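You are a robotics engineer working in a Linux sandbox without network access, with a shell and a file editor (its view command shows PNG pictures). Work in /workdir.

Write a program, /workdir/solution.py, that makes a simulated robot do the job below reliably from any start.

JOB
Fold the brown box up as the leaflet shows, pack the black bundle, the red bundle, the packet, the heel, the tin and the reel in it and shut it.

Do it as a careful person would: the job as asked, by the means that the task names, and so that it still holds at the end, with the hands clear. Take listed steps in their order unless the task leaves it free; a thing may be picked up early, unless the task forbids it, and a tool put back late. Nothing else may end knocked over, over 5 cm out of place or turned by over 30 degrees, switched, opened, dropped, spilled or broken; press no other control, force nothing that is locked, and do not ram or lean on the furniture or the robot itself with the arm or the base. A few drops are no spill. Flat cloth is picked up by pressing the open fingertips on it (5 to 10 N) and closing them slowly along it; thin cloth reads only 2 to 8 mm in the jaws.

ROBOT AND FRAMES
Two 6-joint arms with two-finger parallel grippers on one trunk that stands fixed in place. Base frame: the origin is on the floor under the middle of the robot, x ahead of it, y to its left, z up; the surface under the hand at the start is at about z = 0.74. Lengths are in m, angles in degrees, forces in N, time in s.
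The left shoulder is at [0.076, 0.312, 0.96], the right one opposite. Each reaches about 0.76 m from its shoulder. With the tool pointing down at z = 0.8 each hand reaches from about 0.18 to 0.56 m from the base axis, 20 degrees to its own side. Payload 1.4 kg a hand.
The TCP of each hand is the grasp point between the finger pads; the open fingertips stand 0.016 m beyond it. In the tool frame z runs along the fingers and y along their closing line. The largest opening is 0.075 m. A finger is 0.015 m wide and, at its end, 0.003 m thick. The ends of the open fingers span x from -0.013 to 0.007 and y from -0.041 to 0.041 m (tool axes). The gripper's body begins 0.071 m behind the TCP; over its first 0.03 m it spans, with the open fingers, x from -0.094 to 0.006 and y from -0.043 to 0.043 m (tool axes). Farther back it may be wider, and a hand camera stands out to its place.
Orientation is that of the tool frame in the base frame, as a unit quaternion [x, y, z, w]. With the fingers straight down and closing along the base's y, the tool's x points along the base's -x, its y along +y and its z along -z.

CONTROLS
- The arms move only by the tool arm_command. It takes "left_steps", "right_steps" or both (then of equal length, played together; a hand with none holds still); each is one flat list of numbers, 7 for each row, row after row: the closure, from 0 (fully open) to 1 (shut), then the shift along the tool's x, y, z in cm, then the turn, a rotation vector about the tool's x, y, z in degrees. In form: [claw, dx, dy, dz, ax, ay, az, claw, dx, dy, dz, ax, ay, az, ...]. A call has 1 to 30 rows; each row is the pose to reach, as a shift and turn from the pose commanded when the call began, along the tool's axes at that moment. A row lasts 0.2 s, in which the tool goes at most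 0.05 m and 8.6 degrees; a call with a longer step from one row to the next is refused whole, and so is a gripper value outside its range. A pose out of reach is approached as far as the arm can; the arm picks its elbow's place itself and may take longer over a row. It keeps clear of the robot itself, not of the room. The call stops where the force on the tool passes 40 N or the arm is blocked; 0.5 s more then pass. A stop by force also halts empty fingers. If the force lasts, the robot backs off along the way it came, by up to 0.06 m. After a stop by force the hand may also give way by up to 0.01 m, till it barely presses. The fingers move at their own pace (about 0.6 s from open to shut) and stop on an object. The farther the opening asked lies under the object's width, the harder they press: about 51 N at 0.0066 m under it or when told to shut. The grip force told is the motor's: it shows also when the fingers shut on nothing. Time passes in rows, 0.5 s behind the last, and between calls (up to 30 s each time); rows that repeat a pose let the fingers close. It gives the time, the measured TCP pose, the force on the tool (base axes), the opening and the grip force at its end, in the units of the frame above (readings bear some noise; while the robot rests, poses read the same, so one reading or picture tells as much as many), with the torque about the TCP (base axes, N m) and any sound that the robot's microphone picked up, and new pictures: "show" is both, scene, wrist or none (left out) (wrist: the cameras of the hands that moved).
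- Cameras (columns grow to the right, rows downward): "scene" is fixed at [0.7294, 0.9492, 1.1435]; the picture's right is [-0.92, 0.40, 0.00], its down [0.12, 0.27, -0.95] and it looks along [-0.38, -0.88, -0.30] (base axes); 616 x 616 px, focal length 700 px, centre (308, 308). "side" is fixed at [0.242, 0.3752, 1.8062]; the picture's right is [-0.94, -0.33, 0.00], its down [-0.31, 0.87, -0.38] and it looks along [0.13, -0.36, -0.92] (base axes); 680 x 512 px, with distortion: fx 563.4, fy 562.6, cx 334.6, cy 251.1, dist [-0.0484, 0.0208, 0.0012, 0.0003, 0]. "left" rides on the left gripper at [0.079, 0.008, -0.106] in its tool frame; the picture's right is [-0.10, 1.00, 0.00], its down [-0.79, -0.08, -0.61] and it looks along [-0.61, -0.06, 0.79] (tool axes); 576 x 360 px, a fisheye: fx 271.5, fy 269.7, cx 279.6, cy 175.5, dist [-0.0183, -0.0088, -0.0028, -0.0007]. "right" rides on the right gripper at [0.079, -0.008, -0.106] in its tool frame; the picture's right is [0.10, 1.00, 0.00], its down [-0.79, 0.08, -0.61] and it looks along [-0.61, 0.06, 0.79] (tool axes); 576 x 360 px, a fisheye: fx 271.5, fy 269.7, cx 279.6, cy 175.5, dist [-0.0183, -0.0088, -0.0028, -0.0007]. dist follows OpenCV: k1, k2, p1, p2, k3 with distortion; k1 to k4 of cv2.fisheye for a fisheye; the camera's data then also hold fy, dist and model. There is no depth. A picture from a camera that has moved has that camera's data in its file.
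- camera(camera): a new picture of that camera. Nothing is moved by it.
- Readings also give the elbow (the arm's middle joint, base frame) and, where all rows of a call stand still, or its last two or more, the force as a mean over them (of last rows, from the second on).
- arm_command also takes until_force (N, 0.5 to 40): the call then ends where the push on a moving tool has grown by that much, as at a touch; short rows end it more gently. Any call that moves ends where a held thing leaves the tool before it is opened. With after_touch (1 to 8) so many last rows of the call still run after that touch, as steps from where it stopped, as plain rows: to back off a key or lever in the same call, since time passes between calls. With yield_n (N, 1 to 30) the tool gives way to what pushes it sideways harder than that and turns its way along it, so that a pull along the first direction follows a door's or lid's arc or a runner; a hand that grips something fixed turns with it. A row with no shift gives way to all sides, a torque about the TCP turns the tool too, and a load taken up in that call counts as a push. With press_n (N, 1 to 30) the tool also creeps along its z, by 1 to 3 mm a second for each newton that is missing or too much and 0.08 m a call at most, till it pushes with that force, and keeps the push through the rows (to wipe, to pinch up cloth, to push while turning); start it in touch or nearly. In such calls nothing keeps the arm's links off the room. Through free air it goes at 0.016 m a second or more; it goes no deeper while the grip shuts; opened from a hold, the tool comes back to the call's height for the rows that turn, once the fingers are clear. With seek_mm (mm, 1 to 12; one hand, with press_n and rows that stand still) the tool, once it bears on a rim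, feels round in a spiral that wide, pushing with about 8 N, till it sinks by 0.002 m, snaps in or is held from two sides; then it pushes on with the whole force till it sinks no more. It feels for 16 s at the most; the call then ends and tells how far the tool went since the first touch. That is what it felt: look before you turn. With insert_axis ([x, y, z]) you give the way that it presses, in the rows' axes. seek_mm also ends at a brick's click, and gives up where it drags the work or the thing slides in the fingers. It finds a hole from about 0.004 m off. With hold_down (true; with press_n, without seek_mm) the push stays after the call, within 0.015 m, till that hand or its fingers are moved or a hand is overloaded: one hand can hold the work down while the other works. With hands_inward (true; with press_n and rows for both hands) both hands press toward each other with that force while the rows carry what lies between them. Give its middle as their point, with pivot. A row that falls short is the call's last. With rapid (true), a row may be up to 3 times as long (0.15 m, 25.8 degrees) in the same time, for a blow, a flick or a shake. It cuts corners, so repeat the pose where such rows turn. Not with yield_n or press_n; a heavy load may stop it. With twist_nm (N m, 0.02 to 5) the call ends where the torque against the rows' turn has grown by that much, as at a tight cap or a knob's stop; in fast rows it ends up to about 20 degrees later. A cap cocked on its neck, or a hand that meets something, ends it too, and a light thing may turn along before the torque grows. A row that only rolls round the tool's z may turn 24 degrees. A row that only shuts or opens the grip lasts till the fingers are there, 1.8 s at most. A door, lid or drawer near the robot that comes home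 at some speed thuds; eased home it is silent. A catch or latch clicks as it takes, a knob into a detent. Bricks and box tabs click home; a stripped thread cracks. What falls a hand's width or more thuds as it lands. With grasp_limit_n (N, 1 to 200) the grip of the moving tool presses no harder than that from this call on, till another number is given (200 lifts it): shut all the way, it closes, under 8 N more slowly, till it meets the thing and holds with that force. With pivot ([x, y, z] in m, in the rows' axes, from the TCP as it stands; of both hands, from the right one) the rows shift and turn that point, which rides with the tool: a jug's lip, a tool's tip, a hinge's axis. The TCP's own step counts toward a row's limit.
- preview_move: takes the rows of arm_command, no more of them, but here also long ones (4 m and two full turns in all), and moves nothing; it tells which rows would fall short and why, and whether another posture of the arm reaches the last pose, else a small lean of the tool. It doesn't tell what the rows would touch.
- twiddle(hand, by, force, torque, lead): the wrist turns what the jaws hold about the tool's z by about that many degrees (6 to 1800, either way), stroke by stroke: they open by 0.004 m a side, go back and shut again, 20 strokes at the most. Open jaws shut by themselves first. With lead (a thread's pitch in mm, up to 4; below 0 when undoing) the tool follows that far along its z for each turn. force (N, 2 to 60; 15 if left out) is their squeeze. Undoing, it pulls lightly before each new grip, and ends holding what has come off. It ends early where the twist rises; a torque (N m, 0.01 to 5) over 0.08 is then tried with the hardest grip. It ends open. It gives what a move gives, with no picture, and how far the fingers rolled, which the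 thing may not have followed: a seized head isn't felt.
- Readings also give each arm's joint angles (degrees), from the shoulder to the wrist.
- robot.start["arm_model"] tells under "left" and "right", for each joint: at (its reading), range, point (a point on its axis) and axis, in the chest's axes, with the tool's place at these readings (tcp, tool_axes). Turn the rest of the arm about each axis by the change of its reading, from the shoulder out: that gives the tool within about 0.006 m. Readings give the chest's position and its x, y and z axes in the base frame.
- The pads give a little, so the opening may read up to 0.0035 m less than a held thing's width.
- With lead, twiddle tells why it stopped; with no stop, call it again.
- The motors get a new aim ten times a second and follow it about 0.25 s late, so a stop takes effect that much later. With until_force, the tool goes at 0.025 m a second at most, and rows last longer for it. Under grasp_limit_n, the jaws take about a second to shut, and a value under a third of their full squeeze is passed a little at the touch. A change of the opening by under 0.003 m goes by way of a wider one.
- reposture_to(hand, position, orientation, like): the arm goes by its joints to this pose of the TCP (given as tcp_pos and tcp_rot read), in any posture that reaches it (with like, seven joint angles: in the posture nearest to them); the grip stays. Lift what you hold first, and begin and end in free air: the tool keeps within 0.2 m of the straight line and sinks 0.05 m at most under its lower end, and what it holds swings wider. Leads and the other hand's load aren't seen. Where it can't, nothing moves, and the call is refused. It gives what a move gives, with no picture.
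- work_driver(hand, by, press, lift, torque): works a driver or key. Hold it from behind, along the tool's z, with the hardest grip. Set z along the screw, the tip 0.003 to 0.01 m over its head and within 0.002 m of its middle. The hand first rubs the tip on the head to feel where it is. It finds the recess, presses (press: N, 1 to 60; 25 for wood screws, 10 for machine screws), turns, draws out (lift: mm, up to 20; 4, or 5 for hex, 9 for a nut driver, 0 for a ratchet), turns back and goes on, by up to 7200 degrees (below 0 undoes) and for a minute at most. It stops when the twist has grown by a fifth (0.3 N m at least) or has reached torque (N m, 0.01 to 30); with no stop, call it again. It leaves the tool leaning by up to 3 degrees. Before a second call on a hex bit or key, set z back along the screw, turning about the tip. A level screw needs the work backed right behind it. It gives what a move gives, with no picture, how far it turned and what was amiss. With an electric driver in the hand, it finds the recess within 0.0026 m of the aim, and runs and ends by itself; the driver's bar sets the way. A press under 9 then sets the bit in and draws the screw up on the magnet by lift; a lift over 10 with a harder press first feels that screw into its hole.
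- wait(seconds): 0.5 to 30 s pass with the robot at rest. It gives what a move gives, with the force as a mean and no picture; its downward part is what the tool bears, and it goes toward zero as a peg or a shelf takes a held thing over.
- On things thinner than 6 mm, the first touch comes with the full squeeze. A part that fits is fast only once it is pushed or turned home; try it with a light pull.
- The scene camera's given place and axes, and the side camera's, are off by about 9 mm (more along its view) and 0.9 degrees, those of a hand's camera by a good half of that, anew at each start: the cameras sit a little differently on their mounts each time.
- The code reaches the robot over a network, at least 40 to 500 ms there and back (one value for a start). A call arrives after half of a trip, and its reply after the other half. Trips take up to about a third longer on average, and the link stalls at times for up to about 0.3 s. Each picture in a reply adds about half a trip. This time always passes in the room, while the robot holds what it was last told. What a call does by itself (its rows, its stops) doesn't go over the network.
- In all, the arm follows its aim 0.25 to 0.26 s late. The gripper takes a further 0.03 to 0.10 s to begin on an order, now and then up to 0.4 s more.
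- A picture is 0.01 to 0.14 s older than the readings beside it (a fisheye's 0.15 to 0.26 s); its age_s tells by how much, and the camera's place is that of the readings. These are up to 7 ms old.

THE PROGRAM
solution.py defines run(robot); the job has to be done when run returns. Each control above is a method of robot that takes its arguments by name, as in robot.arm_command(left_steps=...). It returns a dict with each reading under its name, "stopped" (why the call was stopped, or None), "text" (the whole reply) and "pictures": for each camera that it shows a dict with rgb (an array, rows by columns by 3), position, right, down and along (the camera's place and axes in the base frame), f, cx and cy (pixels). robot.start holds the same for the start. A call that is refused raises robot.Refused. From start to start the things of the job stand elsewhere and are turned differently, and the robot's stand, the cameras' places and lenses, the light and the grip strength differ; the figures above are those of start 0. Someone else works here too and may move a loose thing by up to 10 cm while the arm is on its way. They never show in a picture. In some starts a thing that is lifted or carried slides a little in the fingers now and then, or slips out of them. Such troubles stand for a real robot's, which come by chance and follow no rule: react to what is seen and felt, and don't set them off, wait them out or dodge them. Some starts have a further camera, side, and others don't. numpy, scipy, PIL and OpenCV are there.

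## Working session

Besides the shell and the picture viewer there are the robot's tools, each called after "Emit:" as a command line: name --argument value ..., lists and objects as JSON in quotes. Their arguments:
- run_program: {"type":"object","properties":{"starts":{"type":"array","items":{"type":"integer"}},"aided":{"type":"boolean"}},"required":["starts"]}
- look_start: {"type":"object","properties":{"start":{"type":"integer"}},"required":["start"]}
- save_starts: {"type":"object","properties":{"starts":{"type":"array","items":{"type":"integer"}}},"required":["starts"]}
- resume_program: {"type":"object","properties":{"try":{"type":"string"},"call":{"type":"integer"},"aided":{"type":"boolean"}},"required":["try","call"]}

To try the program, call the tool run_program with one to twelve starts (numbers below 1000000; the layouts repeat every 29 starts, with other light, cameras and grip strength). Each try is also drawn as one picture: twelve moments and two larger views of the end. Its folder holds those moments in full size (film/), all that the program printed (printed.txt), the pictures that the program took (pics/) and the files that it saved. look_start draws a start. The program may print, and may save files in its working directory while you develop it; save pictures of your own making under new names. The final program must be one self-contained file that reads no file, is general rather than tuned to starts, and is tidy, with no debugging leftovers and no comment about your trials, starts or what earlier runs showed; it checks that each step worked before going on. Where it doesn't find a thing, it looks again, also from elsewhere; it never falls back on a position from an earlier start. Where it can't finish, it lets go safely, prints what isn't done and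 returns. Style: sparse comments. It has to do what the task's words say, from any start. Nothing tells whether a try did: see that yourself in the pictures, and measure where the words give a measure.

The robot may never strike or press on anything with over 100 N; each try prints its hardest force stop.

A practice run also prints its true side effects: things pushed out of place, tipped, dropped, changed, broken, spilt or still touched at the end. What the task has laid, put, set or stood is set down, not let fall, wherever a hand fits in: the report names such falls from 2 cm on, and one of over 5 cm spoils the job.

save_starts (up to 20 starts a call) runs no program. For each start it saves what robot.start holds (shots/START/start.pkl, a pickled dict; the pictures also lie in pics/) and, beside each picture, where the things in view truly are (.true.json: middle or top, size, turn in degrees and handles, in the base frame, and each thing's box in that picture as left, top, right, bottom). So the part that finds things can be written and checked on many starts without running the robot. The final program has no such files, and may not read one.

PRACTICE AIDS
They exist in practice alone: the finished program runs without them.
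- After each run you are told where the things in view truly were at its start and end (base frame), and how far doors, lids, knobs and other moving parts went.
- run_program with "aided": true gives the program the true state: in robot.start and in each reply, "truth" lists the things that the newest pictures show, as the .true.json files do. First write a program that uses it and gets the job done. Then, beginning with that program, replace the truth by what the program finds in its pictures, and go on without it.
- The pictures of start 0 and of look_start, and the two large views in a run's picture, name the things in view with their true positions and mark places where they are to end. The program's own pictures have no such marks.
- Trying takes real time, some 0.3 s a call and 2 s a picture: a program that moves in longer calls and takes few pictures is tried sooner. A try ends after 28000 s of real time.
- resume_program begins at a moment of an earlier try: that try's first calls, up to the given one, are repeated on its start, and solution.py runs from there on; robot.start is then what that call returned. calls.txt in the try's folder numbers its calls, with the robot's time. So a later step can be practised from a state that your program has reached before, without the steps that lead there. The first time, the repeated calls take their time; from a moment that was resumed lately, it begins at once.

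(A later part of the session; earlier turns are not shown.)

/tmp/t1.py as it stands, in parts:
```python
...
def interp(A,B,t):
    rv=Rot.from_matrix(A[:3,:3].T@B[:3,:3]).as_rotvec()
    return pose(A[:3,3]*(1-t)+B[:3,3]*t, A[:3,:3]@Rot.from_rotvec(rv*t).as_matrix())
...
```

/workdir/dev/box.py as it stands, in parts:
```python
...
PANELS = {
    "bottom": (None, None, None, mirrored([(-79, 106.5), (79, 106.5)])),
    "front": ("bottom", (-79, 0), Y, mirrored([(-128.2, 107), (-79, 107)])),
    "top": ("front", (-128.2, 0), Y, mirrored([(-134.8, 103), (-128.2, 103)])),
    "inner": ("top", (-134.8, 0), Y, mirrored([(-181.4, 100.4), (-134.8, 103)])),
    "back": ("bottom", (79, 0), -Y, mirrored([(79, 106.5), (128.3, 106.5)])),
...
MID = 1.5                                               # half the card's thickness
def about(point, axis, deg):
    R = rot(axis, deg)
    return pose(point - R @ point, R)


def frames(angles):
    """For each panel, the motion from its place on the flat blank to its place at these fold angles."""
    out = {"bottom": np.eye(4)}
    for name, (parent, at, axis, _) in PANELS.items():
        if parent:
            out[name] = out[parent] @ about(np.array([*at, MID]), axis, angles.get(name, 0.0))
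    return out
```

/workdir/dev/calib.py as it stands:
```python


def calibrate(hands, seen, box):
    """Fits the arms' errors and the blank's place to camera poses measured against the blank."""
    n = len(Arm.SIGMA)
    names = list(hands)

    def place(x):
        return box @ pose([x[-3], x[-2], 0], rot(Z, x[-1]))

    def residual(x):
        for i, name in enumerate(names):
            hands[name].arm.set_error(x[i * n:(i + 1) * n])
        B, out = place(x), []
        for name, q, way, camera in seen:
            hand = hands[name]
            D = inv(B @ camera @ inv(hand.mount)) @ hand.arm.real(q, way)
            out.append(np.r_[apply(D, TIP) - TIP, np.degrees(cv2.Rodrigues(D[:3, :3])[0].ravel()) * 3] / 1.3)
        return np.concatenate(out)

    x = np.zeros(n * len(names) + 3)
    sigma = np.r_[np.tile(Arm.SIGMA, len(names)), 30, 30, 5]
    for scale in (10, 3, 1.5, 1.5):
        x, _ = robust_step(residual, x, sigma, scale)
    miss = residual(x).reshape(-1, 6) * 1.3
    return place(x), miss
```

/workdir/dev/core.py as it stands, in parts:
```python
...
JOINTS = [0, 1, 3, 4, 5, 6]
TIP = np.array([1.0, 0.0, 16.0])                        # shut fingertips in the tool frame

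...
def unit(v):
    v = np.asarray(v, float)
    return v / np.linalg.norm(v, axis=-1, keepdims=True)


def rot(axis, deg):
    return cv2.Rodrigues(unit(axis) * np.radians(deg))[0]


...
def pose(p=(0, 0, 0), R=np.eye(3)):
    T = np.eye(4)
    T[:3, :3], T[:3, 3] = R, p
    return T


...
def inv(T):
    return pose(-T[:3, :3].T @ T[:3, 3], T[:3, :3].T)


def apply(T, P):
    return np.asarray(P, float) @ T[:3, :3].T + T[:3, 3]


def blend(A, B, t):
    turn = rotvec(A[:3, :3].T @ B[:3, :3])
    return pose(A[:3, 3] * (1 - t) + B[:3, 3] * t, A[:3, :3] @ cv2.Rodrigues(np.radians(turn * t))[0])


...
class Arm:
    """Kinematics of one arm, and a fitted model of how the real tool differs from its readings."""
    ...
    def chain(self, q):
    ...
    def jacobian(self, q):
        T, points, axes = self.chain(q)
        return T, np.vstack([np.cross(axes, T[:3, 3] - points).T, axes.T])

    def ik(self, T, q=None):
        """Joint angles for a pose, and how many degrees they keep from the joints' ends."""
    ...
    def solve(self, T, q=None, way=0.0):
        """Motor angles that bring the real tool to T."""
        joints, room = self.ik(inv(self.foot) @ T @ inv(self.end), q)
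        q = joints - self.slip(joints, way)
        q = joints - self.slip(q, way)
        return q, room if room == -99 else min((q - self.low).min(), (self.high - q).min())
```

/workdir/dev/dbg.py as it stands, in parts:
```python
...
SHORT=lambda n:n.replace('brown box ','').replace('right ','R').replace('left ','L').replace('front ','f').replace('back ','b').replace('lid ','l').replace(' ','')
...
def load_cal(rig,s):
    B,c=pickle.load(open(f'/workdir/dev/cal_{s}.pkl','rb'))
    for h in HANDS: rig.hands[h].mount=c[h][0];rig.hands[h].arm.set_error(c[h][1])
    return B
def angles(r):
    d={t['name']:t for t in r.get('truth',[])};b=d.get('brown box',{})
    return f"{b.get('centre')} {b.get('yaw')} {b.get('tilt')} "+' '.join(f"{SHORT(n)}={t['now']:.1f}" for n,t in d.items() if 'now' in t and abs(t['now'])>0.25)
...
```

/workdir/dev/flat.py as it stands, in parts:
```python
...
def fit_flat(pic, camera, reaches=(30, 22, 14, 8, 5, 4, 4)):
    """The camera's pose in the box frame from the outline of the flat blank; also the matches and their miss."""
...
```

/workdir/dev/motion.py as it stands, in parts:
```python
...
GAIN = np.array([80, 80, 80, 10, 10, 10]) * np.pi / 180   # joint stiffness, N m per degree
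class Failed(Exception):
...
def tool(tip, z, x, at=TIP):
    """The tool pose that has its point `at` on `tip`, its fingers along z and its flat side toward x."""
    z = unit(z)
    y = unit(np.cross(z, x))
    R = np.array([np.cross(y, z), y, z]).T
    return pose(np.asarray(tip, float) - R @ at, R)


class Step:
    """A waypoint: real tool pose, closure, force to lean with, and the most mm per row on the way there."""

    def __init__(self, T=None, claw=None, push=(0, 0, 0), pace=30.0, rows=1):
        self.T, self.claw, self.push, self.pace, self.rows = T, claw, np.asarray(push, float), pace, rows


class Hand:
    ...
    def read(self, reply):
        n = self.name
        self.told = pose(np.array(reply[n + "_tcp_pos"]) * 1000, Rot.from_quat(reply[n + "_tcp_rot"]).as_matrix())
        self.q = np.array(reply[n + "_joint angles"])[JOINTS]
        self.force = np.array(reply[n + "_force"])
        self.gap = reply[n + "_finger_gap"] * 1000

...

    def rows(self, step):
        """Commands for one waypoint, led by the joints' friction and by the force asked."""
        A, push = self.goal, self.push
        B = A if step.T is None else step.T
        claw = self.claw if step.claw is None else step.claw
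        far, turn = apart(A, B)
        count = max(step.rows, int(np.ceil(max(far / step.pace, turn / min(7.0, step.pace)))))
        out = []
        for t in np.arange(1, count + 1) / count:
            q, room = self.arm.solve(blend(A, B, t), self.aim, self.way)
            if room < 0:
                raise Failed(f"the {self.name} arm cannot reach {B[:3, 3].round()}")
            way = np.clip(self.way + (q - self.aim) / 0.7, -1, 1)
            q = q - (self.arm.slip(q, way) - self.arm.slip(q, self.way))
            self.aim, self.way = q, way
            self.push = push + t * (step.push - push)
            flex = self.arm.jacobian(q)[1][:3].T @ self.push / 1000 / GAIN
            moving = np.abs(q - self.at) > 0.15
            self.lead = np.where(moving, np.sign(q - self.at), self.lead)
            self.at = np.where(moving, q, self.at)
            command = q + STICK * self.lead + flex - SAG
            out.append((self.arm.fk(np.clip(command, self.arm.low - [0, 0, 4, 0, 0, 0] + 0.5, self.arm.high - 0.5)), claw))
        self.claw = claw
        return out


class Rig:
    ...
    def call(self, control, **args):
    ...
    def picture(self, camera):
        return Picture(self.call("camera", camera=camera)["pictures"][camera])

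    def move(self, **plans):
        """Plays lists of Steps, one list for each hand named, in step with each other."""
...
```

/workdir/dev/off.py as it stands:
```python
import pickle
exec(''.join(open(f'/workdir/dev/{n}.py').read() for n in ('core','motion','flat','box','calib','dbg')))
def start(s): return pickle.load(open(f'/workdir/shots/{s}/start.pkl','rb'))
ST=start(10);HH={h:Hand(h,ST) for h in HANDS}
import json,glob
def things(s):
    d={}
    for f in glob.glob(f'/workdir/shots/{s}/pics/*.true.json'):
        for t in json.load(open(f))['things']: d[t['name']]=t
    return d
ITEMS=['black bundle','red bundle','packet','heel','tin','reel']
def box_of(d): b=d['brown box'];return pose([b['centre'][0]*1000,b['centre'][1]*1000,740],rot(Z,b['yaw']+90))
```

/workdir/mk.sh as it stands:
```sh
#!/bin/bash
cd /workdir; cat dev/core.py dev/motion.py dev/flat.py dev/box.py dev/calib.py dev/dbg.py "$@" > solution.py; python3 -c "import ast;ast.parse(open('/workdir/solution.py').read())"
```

View /tmp/a.png

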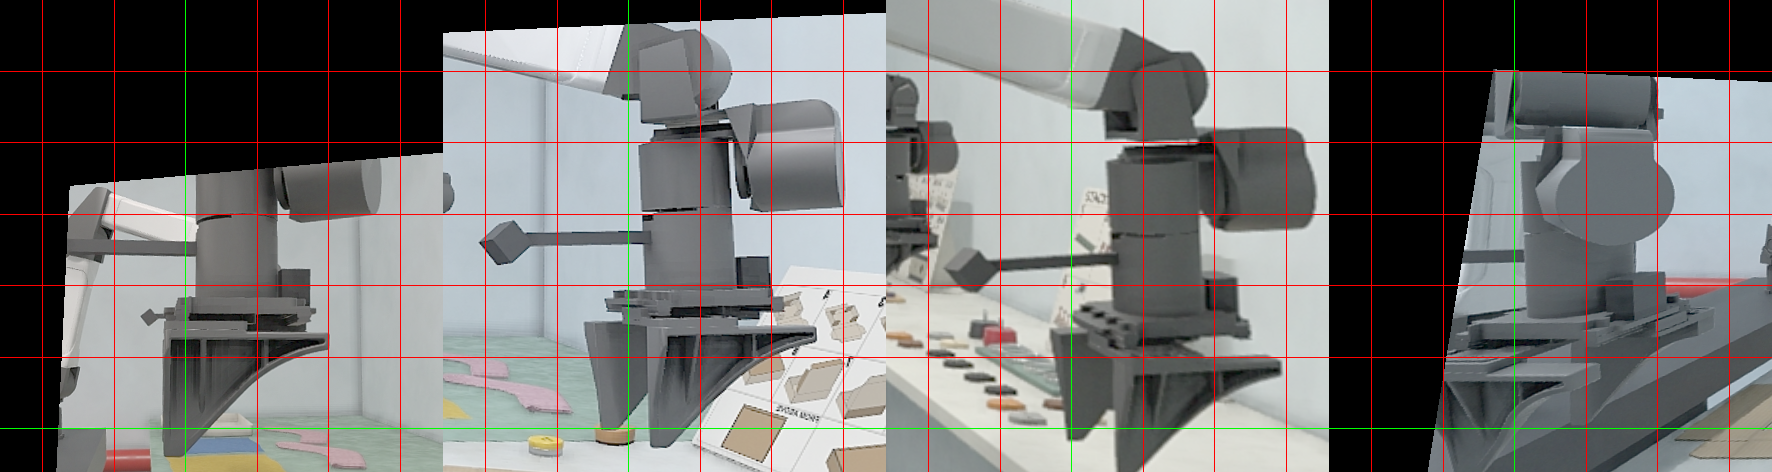

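```bash
cd /workdir; cat >> dev/off.py <<'E'
from scipy.spatial import cKDTree
def _grid(lo,hi,d=6):
    return np.stack(np.meshgrid(*[np.linspace(a,b,max(2,int((b-a)/d)+1)) for a,b in zip(lo,hi)]),-1).reshape(-1,3)
def _cyl(a,b,r,d=8):
    u=unit(b-a);v=unit(np.cross(u,[.3,.5,.8]));w=np.cross(u,v);t=np.linspace(0,1,int(np.linalg.norm(b-a)/d)+2);ph=np.linspace(0,2*np.pi,int(6.3*r/d)+4)
    return (a+t[:,None,None]*(b-a)+r*(np.cos(ph)[:,None]*v+np.sin(ph)[:,None]*w)).reshape(-1,3)
_F=[]
for z in np.r_[15,12,np.arange(9,-70,-4)]:
    xl=np.interp(-z,[-15,-9.5,2,22,43,55,60,70],[-3,-8,-17,-30,-50,-75,-94,-94]);t=np.interp(-z,[-15,-12,0,12,20,50,70],[2,3.1,5.3,7.4,10.5,23,25])
    for x in np.linspace(7,xl,max(2,int((7-xl)/4))): _F+=[(x,0,z),(x,t*np.interp(x,[-94,7],[.5,1]),z)]
_F=np.array(_F)
def cloud(h,T,gap,q=None):
    arm=HH[h].arm;q,room=arm.ik(T,q);_,P,A=arm.chain(q)
    F=_F+[0,gap/2,0];F=np.r_[F,F*[1,-1,1]]
    C={'tip':F[F[:,2]>-10],'finger':F[F[:,2]<=-10],'body':np.r_[_grid([-94,-43,-95],[6,43,-71],8),_cyl(np.array([-44,0,-95.]),np.array([-44,0,-205.]),31)],
       'cam':np.r_[_grid([78,-20,-138],[108,20,-104]),_cyl(np.array([-14,0,-131.]),np.array([80,0,-127.]),5)]}
    C={k:apply(T,v) for k,v in C.items()}
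    c=P[5]+unit(P[5]-apply(T,[-44,0,0]))*55;up=unit(P[3]-c);c=apply(T,[-44,0,-172.])
    out=A[4]*np.sign(A[4]@(P[4]-c)) 
    C['wrist']=np.r_[_cyl(c+out*35,c+out*100,36),_cyl(P[3]-A[3]*35,P[3]+A[3]*35,35),_cyl(P[3],P[2],30,14)]
    return C,q,room
def panel_dist(P,B,angles):
    out={}
    for n,F in frames(angles).items():
        v=apply(inv(B@F),P)-[0,0,MID];O=np.array(PANELS[n][3],float);E=np.roll(O,-1,0)-O
        t=np.clip(((v[:,None,:2]-O)*E).sum(-1)/(E*E).sum(-1),0,1);d=np.linalg.norm(v[:,None,:2]-O-t[...,None]*E,axis=-1).min(1)
        cr=E[:,0]*(v[:,None,1]-O[:,1])-E[:,1]*(v[:,None,0]-O[:,0]);ins=(cr>=0).all(1)|(cr<=0).all(1)
        out[n]=np.hypot(np.where(ins,0,d),v[:,2]).min()-MID
    return out
def check(tag,B,angles,near=12,**hands):
    cl={};s=tag
    for h,(T,gap) in hands.items():
        C,q,room=cloud(h,T,gap);cl[h]=np.concatenate(list(C.values()));s+=f' | {h[0].upper()} room {room:.0f}'+(f' q{q.round()}' if room<8 else '')
        for k,P in C.items():
            d=np.linalg.norm(np.maximum(np.abs(P-[40,0,830])-[120,420,30],0),axis=1).min()
            if d<near+8: s+=f' {k}-PLATE {d:.0f}'
            if k!='tip' and P[:,2].min()-740<near: s+=f' {k}-table {P[:,2].min()-740:.0f}'
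            for n,d in panel_dist(P,B,angles).items():
                if d<(near if k!='tip' else 3): s+=f' {k}-{SHORT(n)} {d:.0f}'
    if len(cl)==2:
        s+=f" | apart {cKDTree(cl['left']).query(cl['right'])[0].min():.0f}"
    print(s);return cl
def draw(B,angles,cl):
    out=[]
    for ax in ((1,0,2),(0,2,1),(1,2,0)):
        im=np.full((420,520,3),255,np.uint8);c=np.array([380,0,880.]);sg=[-1,-1] if ax[0]==1 else [1,-1]
        f=lambda P:np.int32((np.asarray(P)-c)[:,ax[:2]]*sg*0.8+[260,210])
        for u in f(_grid([-80,-420,800],[160,420,860],20)): cv2.circle(im,tuple(map(int,u)),1,(200,200,200))
        for h,P in cl.items():
            for u in f(P): cv2.circle(im,tuple(map(int,u)),0,(0,0,255) if h=='left' else (0,150,0))
        for n,F in frames(angles).items():
            O=np.array(PANELS[n][3],float);cv2.polylines(im,[f(apply(B@F,np.c_[O,O[:,0]*0+MID]))],True,(200,100,0),2)
        out.append(im)
    return out
E
cat > /tmp/t.py <<'E'
exec(open('/workdir/dev/off.py').read())
for xc in (350,370,390):
  B=pose([xc,0,740])
  for pitch in (0,10,20,30):
    G=tool([92,132,0],rot(Y,-pitch)@-Z,-X)
    print(xc,pitch,[int(HH['left'].arm.ik(B@about(np.array([0,106.5,1.5]),X,a)@G)[1]) for a in (0,20,25,30,35,40,45,50,60)])
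E
python3 /tmp/t.py
```

```text
350 0 [39, 20, 13, 5, -6, -99, -99, -99, -99]
350 10 [55, 37, 31, 25, 18, 10, 0, -99, -99]
350 20 [68, 53, 48, 42, 36, 29, 21, 12, -99]
350 30 [57, 56, 51, 47, 43, 39, 35, 32, 15]
370 0 [35, 14, 6, -99, -99, -99, -99, -99, -99]
370 10 [52, 34, 28, 21, 13, 3, -99, -99, -99]
370 20 [69, 51, 46, 40, 34, 27, 19, 8, -99]
370 30 [62, 56, 52, 47, 43, 39, 35, 32, 14]
390 0 [30, 4, -99, -99, -99, -99, -99, -99, -99]
390 10 [48, 30, 23, 16, 6, -99, -99, -99, -99]
390 20 [66, 48, 43, 37, 31, 24, 15, 1, -99]
390 30 [67, 56, 52, 48, 43, 39, 35, 31, 12]
```

```bash
cd /workdir; python3 - <<'E'
import re
s=open('dev/core.py').read()
s=s.replace("TIP = np.array([1.0, 0.0, 16.0]) ","TIP = np.array([3.0, 0.0, 14.5]) ")
open('dev/core.py','w').write(s)
s=open('dev/motion.py').read()
s=s.replace('''    def __init__(self, T=None, claw=None, push=(0, 0, 0), pace=30.0, rows=1):
        self.T, self.claw, self.push, self.pace, self.rows = T, claw, np.asarray(push, float), pace, rows
''','''    def __init__(self, T=None, gap=None, push=(0, 0, 0), pace=30.0, rows=1, swing=False):
        self.T, self.gap, self.push = T, gap, np.asarray(push, float)
        self.pace, self.rows, self.swing = pace, rows, swing
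''')
s=s.replace("claw = self.claw if step.claw is None else step.claw","claw = self.claw if step.gap is None else 1 - step.gap / 75")
s=s.replace('''        out = []
        for t in np.arange(1, count + 1) / count:
            q, room = self.arm.solve(blend(A, B, t), self.aim, self.way)
''','''        out, first = [], self.aim
        if step.swing:
            last, room = self.arm.solve(B, None, self.way)
            count = max(count, int(np.abs(last - first).max() / 8) + 1)
        for t in np.arange(1, count + 1) / count:
            if step.swing:
                q = first + t * (last - first)
            else:
                q, room = self.arm.solve(blend(A, B, t), self.aim, self.way)
''')
s=s.replace('''    def rows(self, step):''','''    def give(self, direction):
        """How many mm the tip yields for each newton along this direction."""
        lever = self.arm.jacobian(self.q)[1][:3].T @ direction
        return lever @ (np.radians(lever / 1000 / GAIN))

    def rows(self, step):''')
open('dev/motion.py','w').write(s)
E
cat > dev/job.py <<'E'


# ---- the job

SIDE = {"left": 1, "right": -1}
OTHER = {"left": "right", "right": "left"}
TABLE = 740.0


def lean(forward=0.0, inward=0.0):
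    """Finger direction for the left hand: down, tipped away from the robot and toward the middle."""
    return rot(X, -inward) @ rot(Y, -forward) @ -Z


class Job:
    def __init__(self, robot):
        self.rig = Rig(robot)
        self.hands = self.rig.hands
        self.box = None
        self.angles = {name: 0.0 for name in PANELS if name != "bottom"}
        self.seen = {}

    def frame(self, hand):
        return self.seen.get(hand, self.box)

    def at(self, hand, tip, z=-Z, x=-X, point=TIP):
        """A tool pose from the box frame, written for the left hand and mirrored for the right one."""
        m = np.array([1, SIDE[hand], 1])
        return self.frame(hand) @ tool(m * tip, m * z, m * x, m * point)

    def way(self, hand, v):
        return self.frame(hand)[:3, :3] @ (np.array([1, SIDE[hand], 1]) * v)

    def where(self, hand, point=TIP):
        m = np.array([1, SIDE[hand], 1])
        return m * apply(inv(self.frame(hand)) @ self.hands[hand].T, m * point)

    def go(self, hand, *steps):
        self.rig.move(**{hand: list(steps)})

    def travel(self, hand, T, gap=None, height=110.0, pace=15.0):
        """Up, across and down to T."""
        A = self.hands[hand].goal
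        top = max(TABLE + height, min(A[2, 3], T[2, 3]))
        up, over = (pose(Z * max(0, top - M[2, 3])) @ M for M in (A, T))
        self.go(hand, Step(up, pace=20), Step(over, gap, pace=40, swing=True), Step(T, pace=pace))

    def park(self, hand):
        s = SIDE[hand]
        self.travel(hand, tool([300, s * 290, TABLE + 170], -Z, -X), height=150, pace=40)

    def press_to(self, hand, T, direction, force, most, near=1.5):
        """Moves to T against a resistance, leaning along the direction as hard as it takes."""
        H = self.hands[hand]
        for _ in range(6):
            self.go(hand, Step(T, push=direction * force, pace=5, rows=2))
            short = (apply(T, TIP) - H.tip) @ direction
            if short < near or force >= most:
                break
            force = min(most, force + short / H.give(direction) * 0.8)
        return short, force

    def hold(self, hand, x, y, force=18.0, z=lean(15, 25), turn=-X):
        """Pins the bottom to the table."""
        H = self.hands[hand]
        self.travel(hand, self.at(hand, [x, y, 25], z, turn), 0)
        self.go(hand, Step(self.at(hand, [x, y, -3], z, turn), pace=6))
        self.go(hand, Step(pose(-2 * Z) @ H.T, push=-force * Z, rows=3))

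    def let_up(self, hand, by=25):
        H = self.hands[hand]
        self.go(hand, Step(rows=2), Step(pose(by * Z) @ H.goal, pace=8))

    def look_flat(self, hand):
        H = self.hands[hand]
        camera, count, miss = fit_flat(self.rig.picture(hand), inv(self.frame(hand)) @ H.T @ H.mount, (14, 8, 5, 4, 4))
        self.seen[hand] = H.T @ H.mount @ inv(camera)
        return count, miss

    def pinch_ear(self, hand):
        """Grips the back ear across its width, one finger in the slit beside it."""
        H, gap = self.hands[hand], 52
        inner = TIP - Y * gap / 2

        def spot(z):
            return self.at(hand, [97, 109.3, z], lean(22), -X, inner)

        self.travel(hand, spot(12), gap)
        for attempt in range(4):
            for i in range(4):
                print(' look', self.look_flat(hand), self.where(hand, inner))
                if i and abs(self.where(hand, inner)[1] - 109.3) < 0.9:
                    break
                self.go(hand, Step(spot(7), gap, pace=3))
            self.go(hand, Step(spot(-1), pace=2), Step(spot(-1), push=-10 * Z, rows=2))
            for g in (48, 44, 40, 0):
                self.go(hand, Step(None, g, push=-10 * Z, rows=2))
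            print(' pinch', H.gap, self.where(hand))
            if 40 < H.gap < 45:
                self.go(hand, Step(pose(Z) @ H.T, rows=2))
                return
            self.go(hand, Step(spot(10), pace=4), Step(None, gap, rows=3))
        raise Failed("the ear could not be gripped")

    def slide(self, hand, target):
        H = self.hands[hand]
        self.look_flat(hand)
        self.go(hand, Step(target @ inv(self.box) @ H.goal, pace=8))

    def side_up(self, hand):
        H, name = self.hands[hand], hand + " side"
        hinge = np.array([0, 106.5, MID])
        self.hold(OTHER[hand], 0, 25)
        grip, B = H.T, self.frame(hand)
        turn = lambda a: B @ about(hinge * [1, SIDE[hand], 1], X, SIDE[hand] * a) @ inv(B) @ grip
        self.go(hand, *[Step(turn(a), pace=4) for a in range(8, 49, 8)])
        self.note('turned')
        self.go(hand, Step(turn(33), pace=4), Step(None, 52, rows=3))
        self.go(hand, Step(H.goal @ pose([0, 0, -30]), pace=6))
        self.sense('released')

        def spot(a, r=41):
            return self.at(hand, hinge + r * rot(X, a) @ Y + [10, 0, 0], lean(10, 40))

        a = self.angles[name]
        self.travel(hand, spot(a - 14, 62), 0, height=70)
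        self.go(hand, Step(spot(a - 16), pace=6))
        normal = lambda a: self.way(hand, rot(X, a) @ Z)
        self.go(hand, *[Step(spot(b), push=normal(b) * min(4, (b - a + 10) / 5), pace=6) for b in np.arange(a, 95, 10)])
        aim = 108
        for _ in range(4):
            print(' press', self.press_to(hand, spot(aim - 6), normal(aim), 4, 10), self.where(hand), H.force)
            self.note('pressed')
            self.go(hand, Step(spot(70), pace=6, rows=4))
            self.sense('back')
            if self.angles[name] > 87:
                break
            aim += 91 - self.angles[name]
        self.let_up(hand, 40)
E
cat >> dev/dbg.py <<'E'
def _note(self,tag=''):
    print(f'#{self.rig.calls}',tag,angles(self.rig.reply))
def _sense(self,tag='',cams=()):
    for c in cams: self.rig.call('camera',camera=c)
    d={t['name']:t for t in self.rig.reply.get('truth',[])}
    for n,t in d.items():
        if 'now' in t:
            k=n.replace('brown box ','').replace('lid wing','wing');k={'front wall':'front','wall top':'top','inner wall':'inner','back wall':'back','lid flap':'flap'}.get(k,k)
            if k in self.angles: self.angles[k]=t['now']
    b=d.get('brown box')
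    if b:
        yaw=b['yaw']+90;ax=[np.degrees(np.arctan2(t['axis'][1],t['axis'][0])) for n,t in d.items() if n.endswith('side')]
        self.box=pose([b['centre'][0]*1000,b['centre'][1]*1000,740],rot(Z,yaw));self.seen={}
    self.note(tag)
def _save(self,name):
    r=self.rig.robot;self.rig.robot=None;rep=self.rig.reply;self.rig.reply={k:v for k,v in rep.items() if k!='pictures'}
    pickle.dump((dict(self.__dict__,rig=None,hands=None),dict(self.rig.__dict__,hands=None),{h:(dict(H.__dict__,arm=None),H.arm.__dict__) for h,H in self.hands.items()}),open(name+'.pkl','wb'));self.rig.robot=r
    print('== saved',name,'at call',self.rig.calls)
def restore(robot,path):
    import glob
    a,b,c=pickle.load(open(glob.glob(f'/workdir/runs/{path}.pkl')[0],'rb'))
    j=Job.__new__(Job);j.__dict__=a;j.rig=Rig.__new__(Rig);j.rig.__dict__=b;j.rig.robot=robot;j.hands=j.rig.hands={}
    for h,(u,v) in c.items():
        H=Hand.__new__(Hand);H.__dict__=u;H.arm=Arm.__new__(Arm);H.arm.__dict__=v;j.hands[h]=H
        assert np.abs(np.array(robot.start[h+'_joint angles'])[JOINTS]-H.q).max()<0.5,'wrong moment'
    return j
Job.note,Job.sense,Job.save=_note,_sense,_save
E
sed -i 's#dev/calib.py dev/dbg.py#dev/calib.py dev/job.py dev/dbg.py#' mk.sh; sed -i "s/'calib','dbg'/'calib','job','dbg'/" dev/off.py
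cat > dev/e1.py <<'E'
def run(robot):
    j=Job(robot);j.box=load_cal(j.rig,10)
    j.park('right');j.park('left')
    j.sense('start',('side',))
    j.pinch_ear('left');j.slide('left',pose([370,0,740]));j.sense('slid')
    j.side_up('left');j.let_up('right');j.park('left');j.sense('',('side','scene'));j.save('a')
    j.pinch_ear('right');j.sense()
    j.side_up('right');j.let_up('left');j.sense('',('side','scene'));j.save('b')
E
./mk.sh dev/e1.py
```

```text
(no output)
```

Emit:
run_program --starts '[10]' --aided true

```text
start 10: the program crashed; ended at 5 s after 3 calls; force stops 0; side effects: none; picture: runs/021_start10/film.png
truly, at the start (base frame, m): brown box middle [0.392, 0.04, 0.741], turned -90.0 degrees; black bundle middle [0.257, 0.29, 0.75], turned 21.0 degrees; brown box inside top [0.393, 0.04, 0.743], turned -90.0 degrees; red bundle middle [0.434, -0.251, 0.75], turned -116.0 degrees; packet middle [0.478, 0.25, 0.751], turned 163.0 degrees; heel middle [0.68, -0.226, 0.751], turned 73.0 degrees; tin middle [0.585, -0.205, 0.75], turned -2.0 degrees; reel middle [0.565, 0.24, 0.755], turned 147.0 degrees; yellow duster middle [0.373, -0.577, 0.74]; pink sock middle [0.64, -0.682, 0.743]; brown box left front ear middle [0.287, 0.172, 0.741], turned to -0.0 degrees (shut 90.0, open 0.0); brown box left side middle [0.392, 0.171, 0.741], turned to 0.0 degrees (shut 90.0, open 0.0)
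truly, at the end (base frame, m): brown box middle [0.392, 0.04, 0.741], turned -90.0 degrees; black bundle middle [0.257, 0.29, 0.75], turned 21.0 degrees; brown box inside top [0.393, 0.04, 0.743], turned -90.0 degrees; red bundle middle [0.434, -0.251, 0.75], turned -116.0 degrees; packet middle [0.478, 0.25, 0.751], turned 163.0 degrees; heel middle [0.68, -0.226, 0.751], turned 73.0 degrees; tin middle [0.585, -0.205, 0.75], turned -2.0 degrees; reel middle [0.565, 0.24, 0.755], turned 147.0 degrees; brown box left front ear middle [0.287, 0.172, 0.741], turned to -0.0 degrees (shut 90.0, open 0.0); brown box left side middle [0.392, 0.171, 0.741], turned to 0.0 degrees (shut 90.0, open 0.0); brown box right front ear middle [0.286, -0.091, 0.741], turned to -0.0 degrees (shut 90.0, open 0.0); brown box right side middle [0.391, -0.091, 0.741], turned to 0.0 degrees (shut 90.0, open 0.0); brown box left back ear middle [0.496, 0.17, 0.741], turned to 0.0 degrees (shut 90.0, open 0.0); brown box front wall middle [0.288, 0.04, 0.741], turned to -0.0 degrees (shut 90.0, open 0.0); brown box wall top middle [0.26, 0.041, 0.741], turned to -0.0 degrees (shut 90.0, open 0.0); brown box inner wall middle [0.233, 0.041, 0.741], turned to -0.0 degrees (shut 90.0, open 0.0)
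truly, parts that move: brown box left front ear turns from 90 (shut) to 0 (open) degrees: -0 at the start, -0 to -0 on the way, -0 at the end; brown box left side turns from 90 (shut) to 0 (open) degrees: 0 at the start, 0 to 0 on the way, 0 at the end; brown box right front ear turns from 90 (shut) to 0 (open) degrees: -0 at the start, -0 to -0 on the way, -0 at the end; brown box right side turns from 90 (shut) to 0 (open) degrees: 0 at the start, 0 to 0 on the way, 0 at the end; brown box right back ear turns from 90 (shut) to 0 (open) degrees: 0 at the start, 0 to 0 on the way, 0 at the end; brown box front wall turns from 90 (shut) to 0 (open) degrees: -0 at the start, -0 to -0 on the way, -0 at the end; brown box wall top turns from 90 (shut) to 0 (open) degrees: -0 at the start, -0 to -0 on the way, -0 at the end; brown box inner wall turns from 90 (shut) to 0 (open) degrees: -0 at the start, -0 to -0 on the way, -0 at the end
Traceback (most recent call last):
  File "solution.py", line 706, in run
    j.sense('start',('side',))
    ~~~~~~~^^^^^^^^^^^^^^^^^^^
  File "solution.py", line 687, in _sense
    yaw=b['yaw']+90;ax=[np.degrees(np.arctan2(t['axis'][1],t['axis'][0])) for n,t in d.items() if n.endswith('side')]
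                                              ~^^^^^^^^
KeyError: 'axis'
```

```bash
cd /workdir && ls dev runs && cat mk.sh
```

```text
dev:
box.py
cal_10.pkl
cal_18.pkl
calib.py
cam.py
core.py
dbg.py
e1.py
e2.py
fit0.py
flat.py
geo.py
job.py
kin.py
lib0.py
mkcal.py
mont.py
motion.py
off.py

runs:
003_start10
004_start0
005_start10
005_start18
006_start10
007_start10
008_start10
009_start10
010_start10
011_start10
012_start10
013_start10
014_start10
015_start10
016_start10
017_start10
018_start10
019_start10
020_start10
021_start10
#!/bin/bash
cd /workdir; cat dev/core.py dev/motion.py dev/flat.py dev/box.py dev/calib.py dev/job.py dev/dbg.py "$@" > solution.py; python3 -c "import ast;ast.parse(open('/workdir/solution.py').read())"
```

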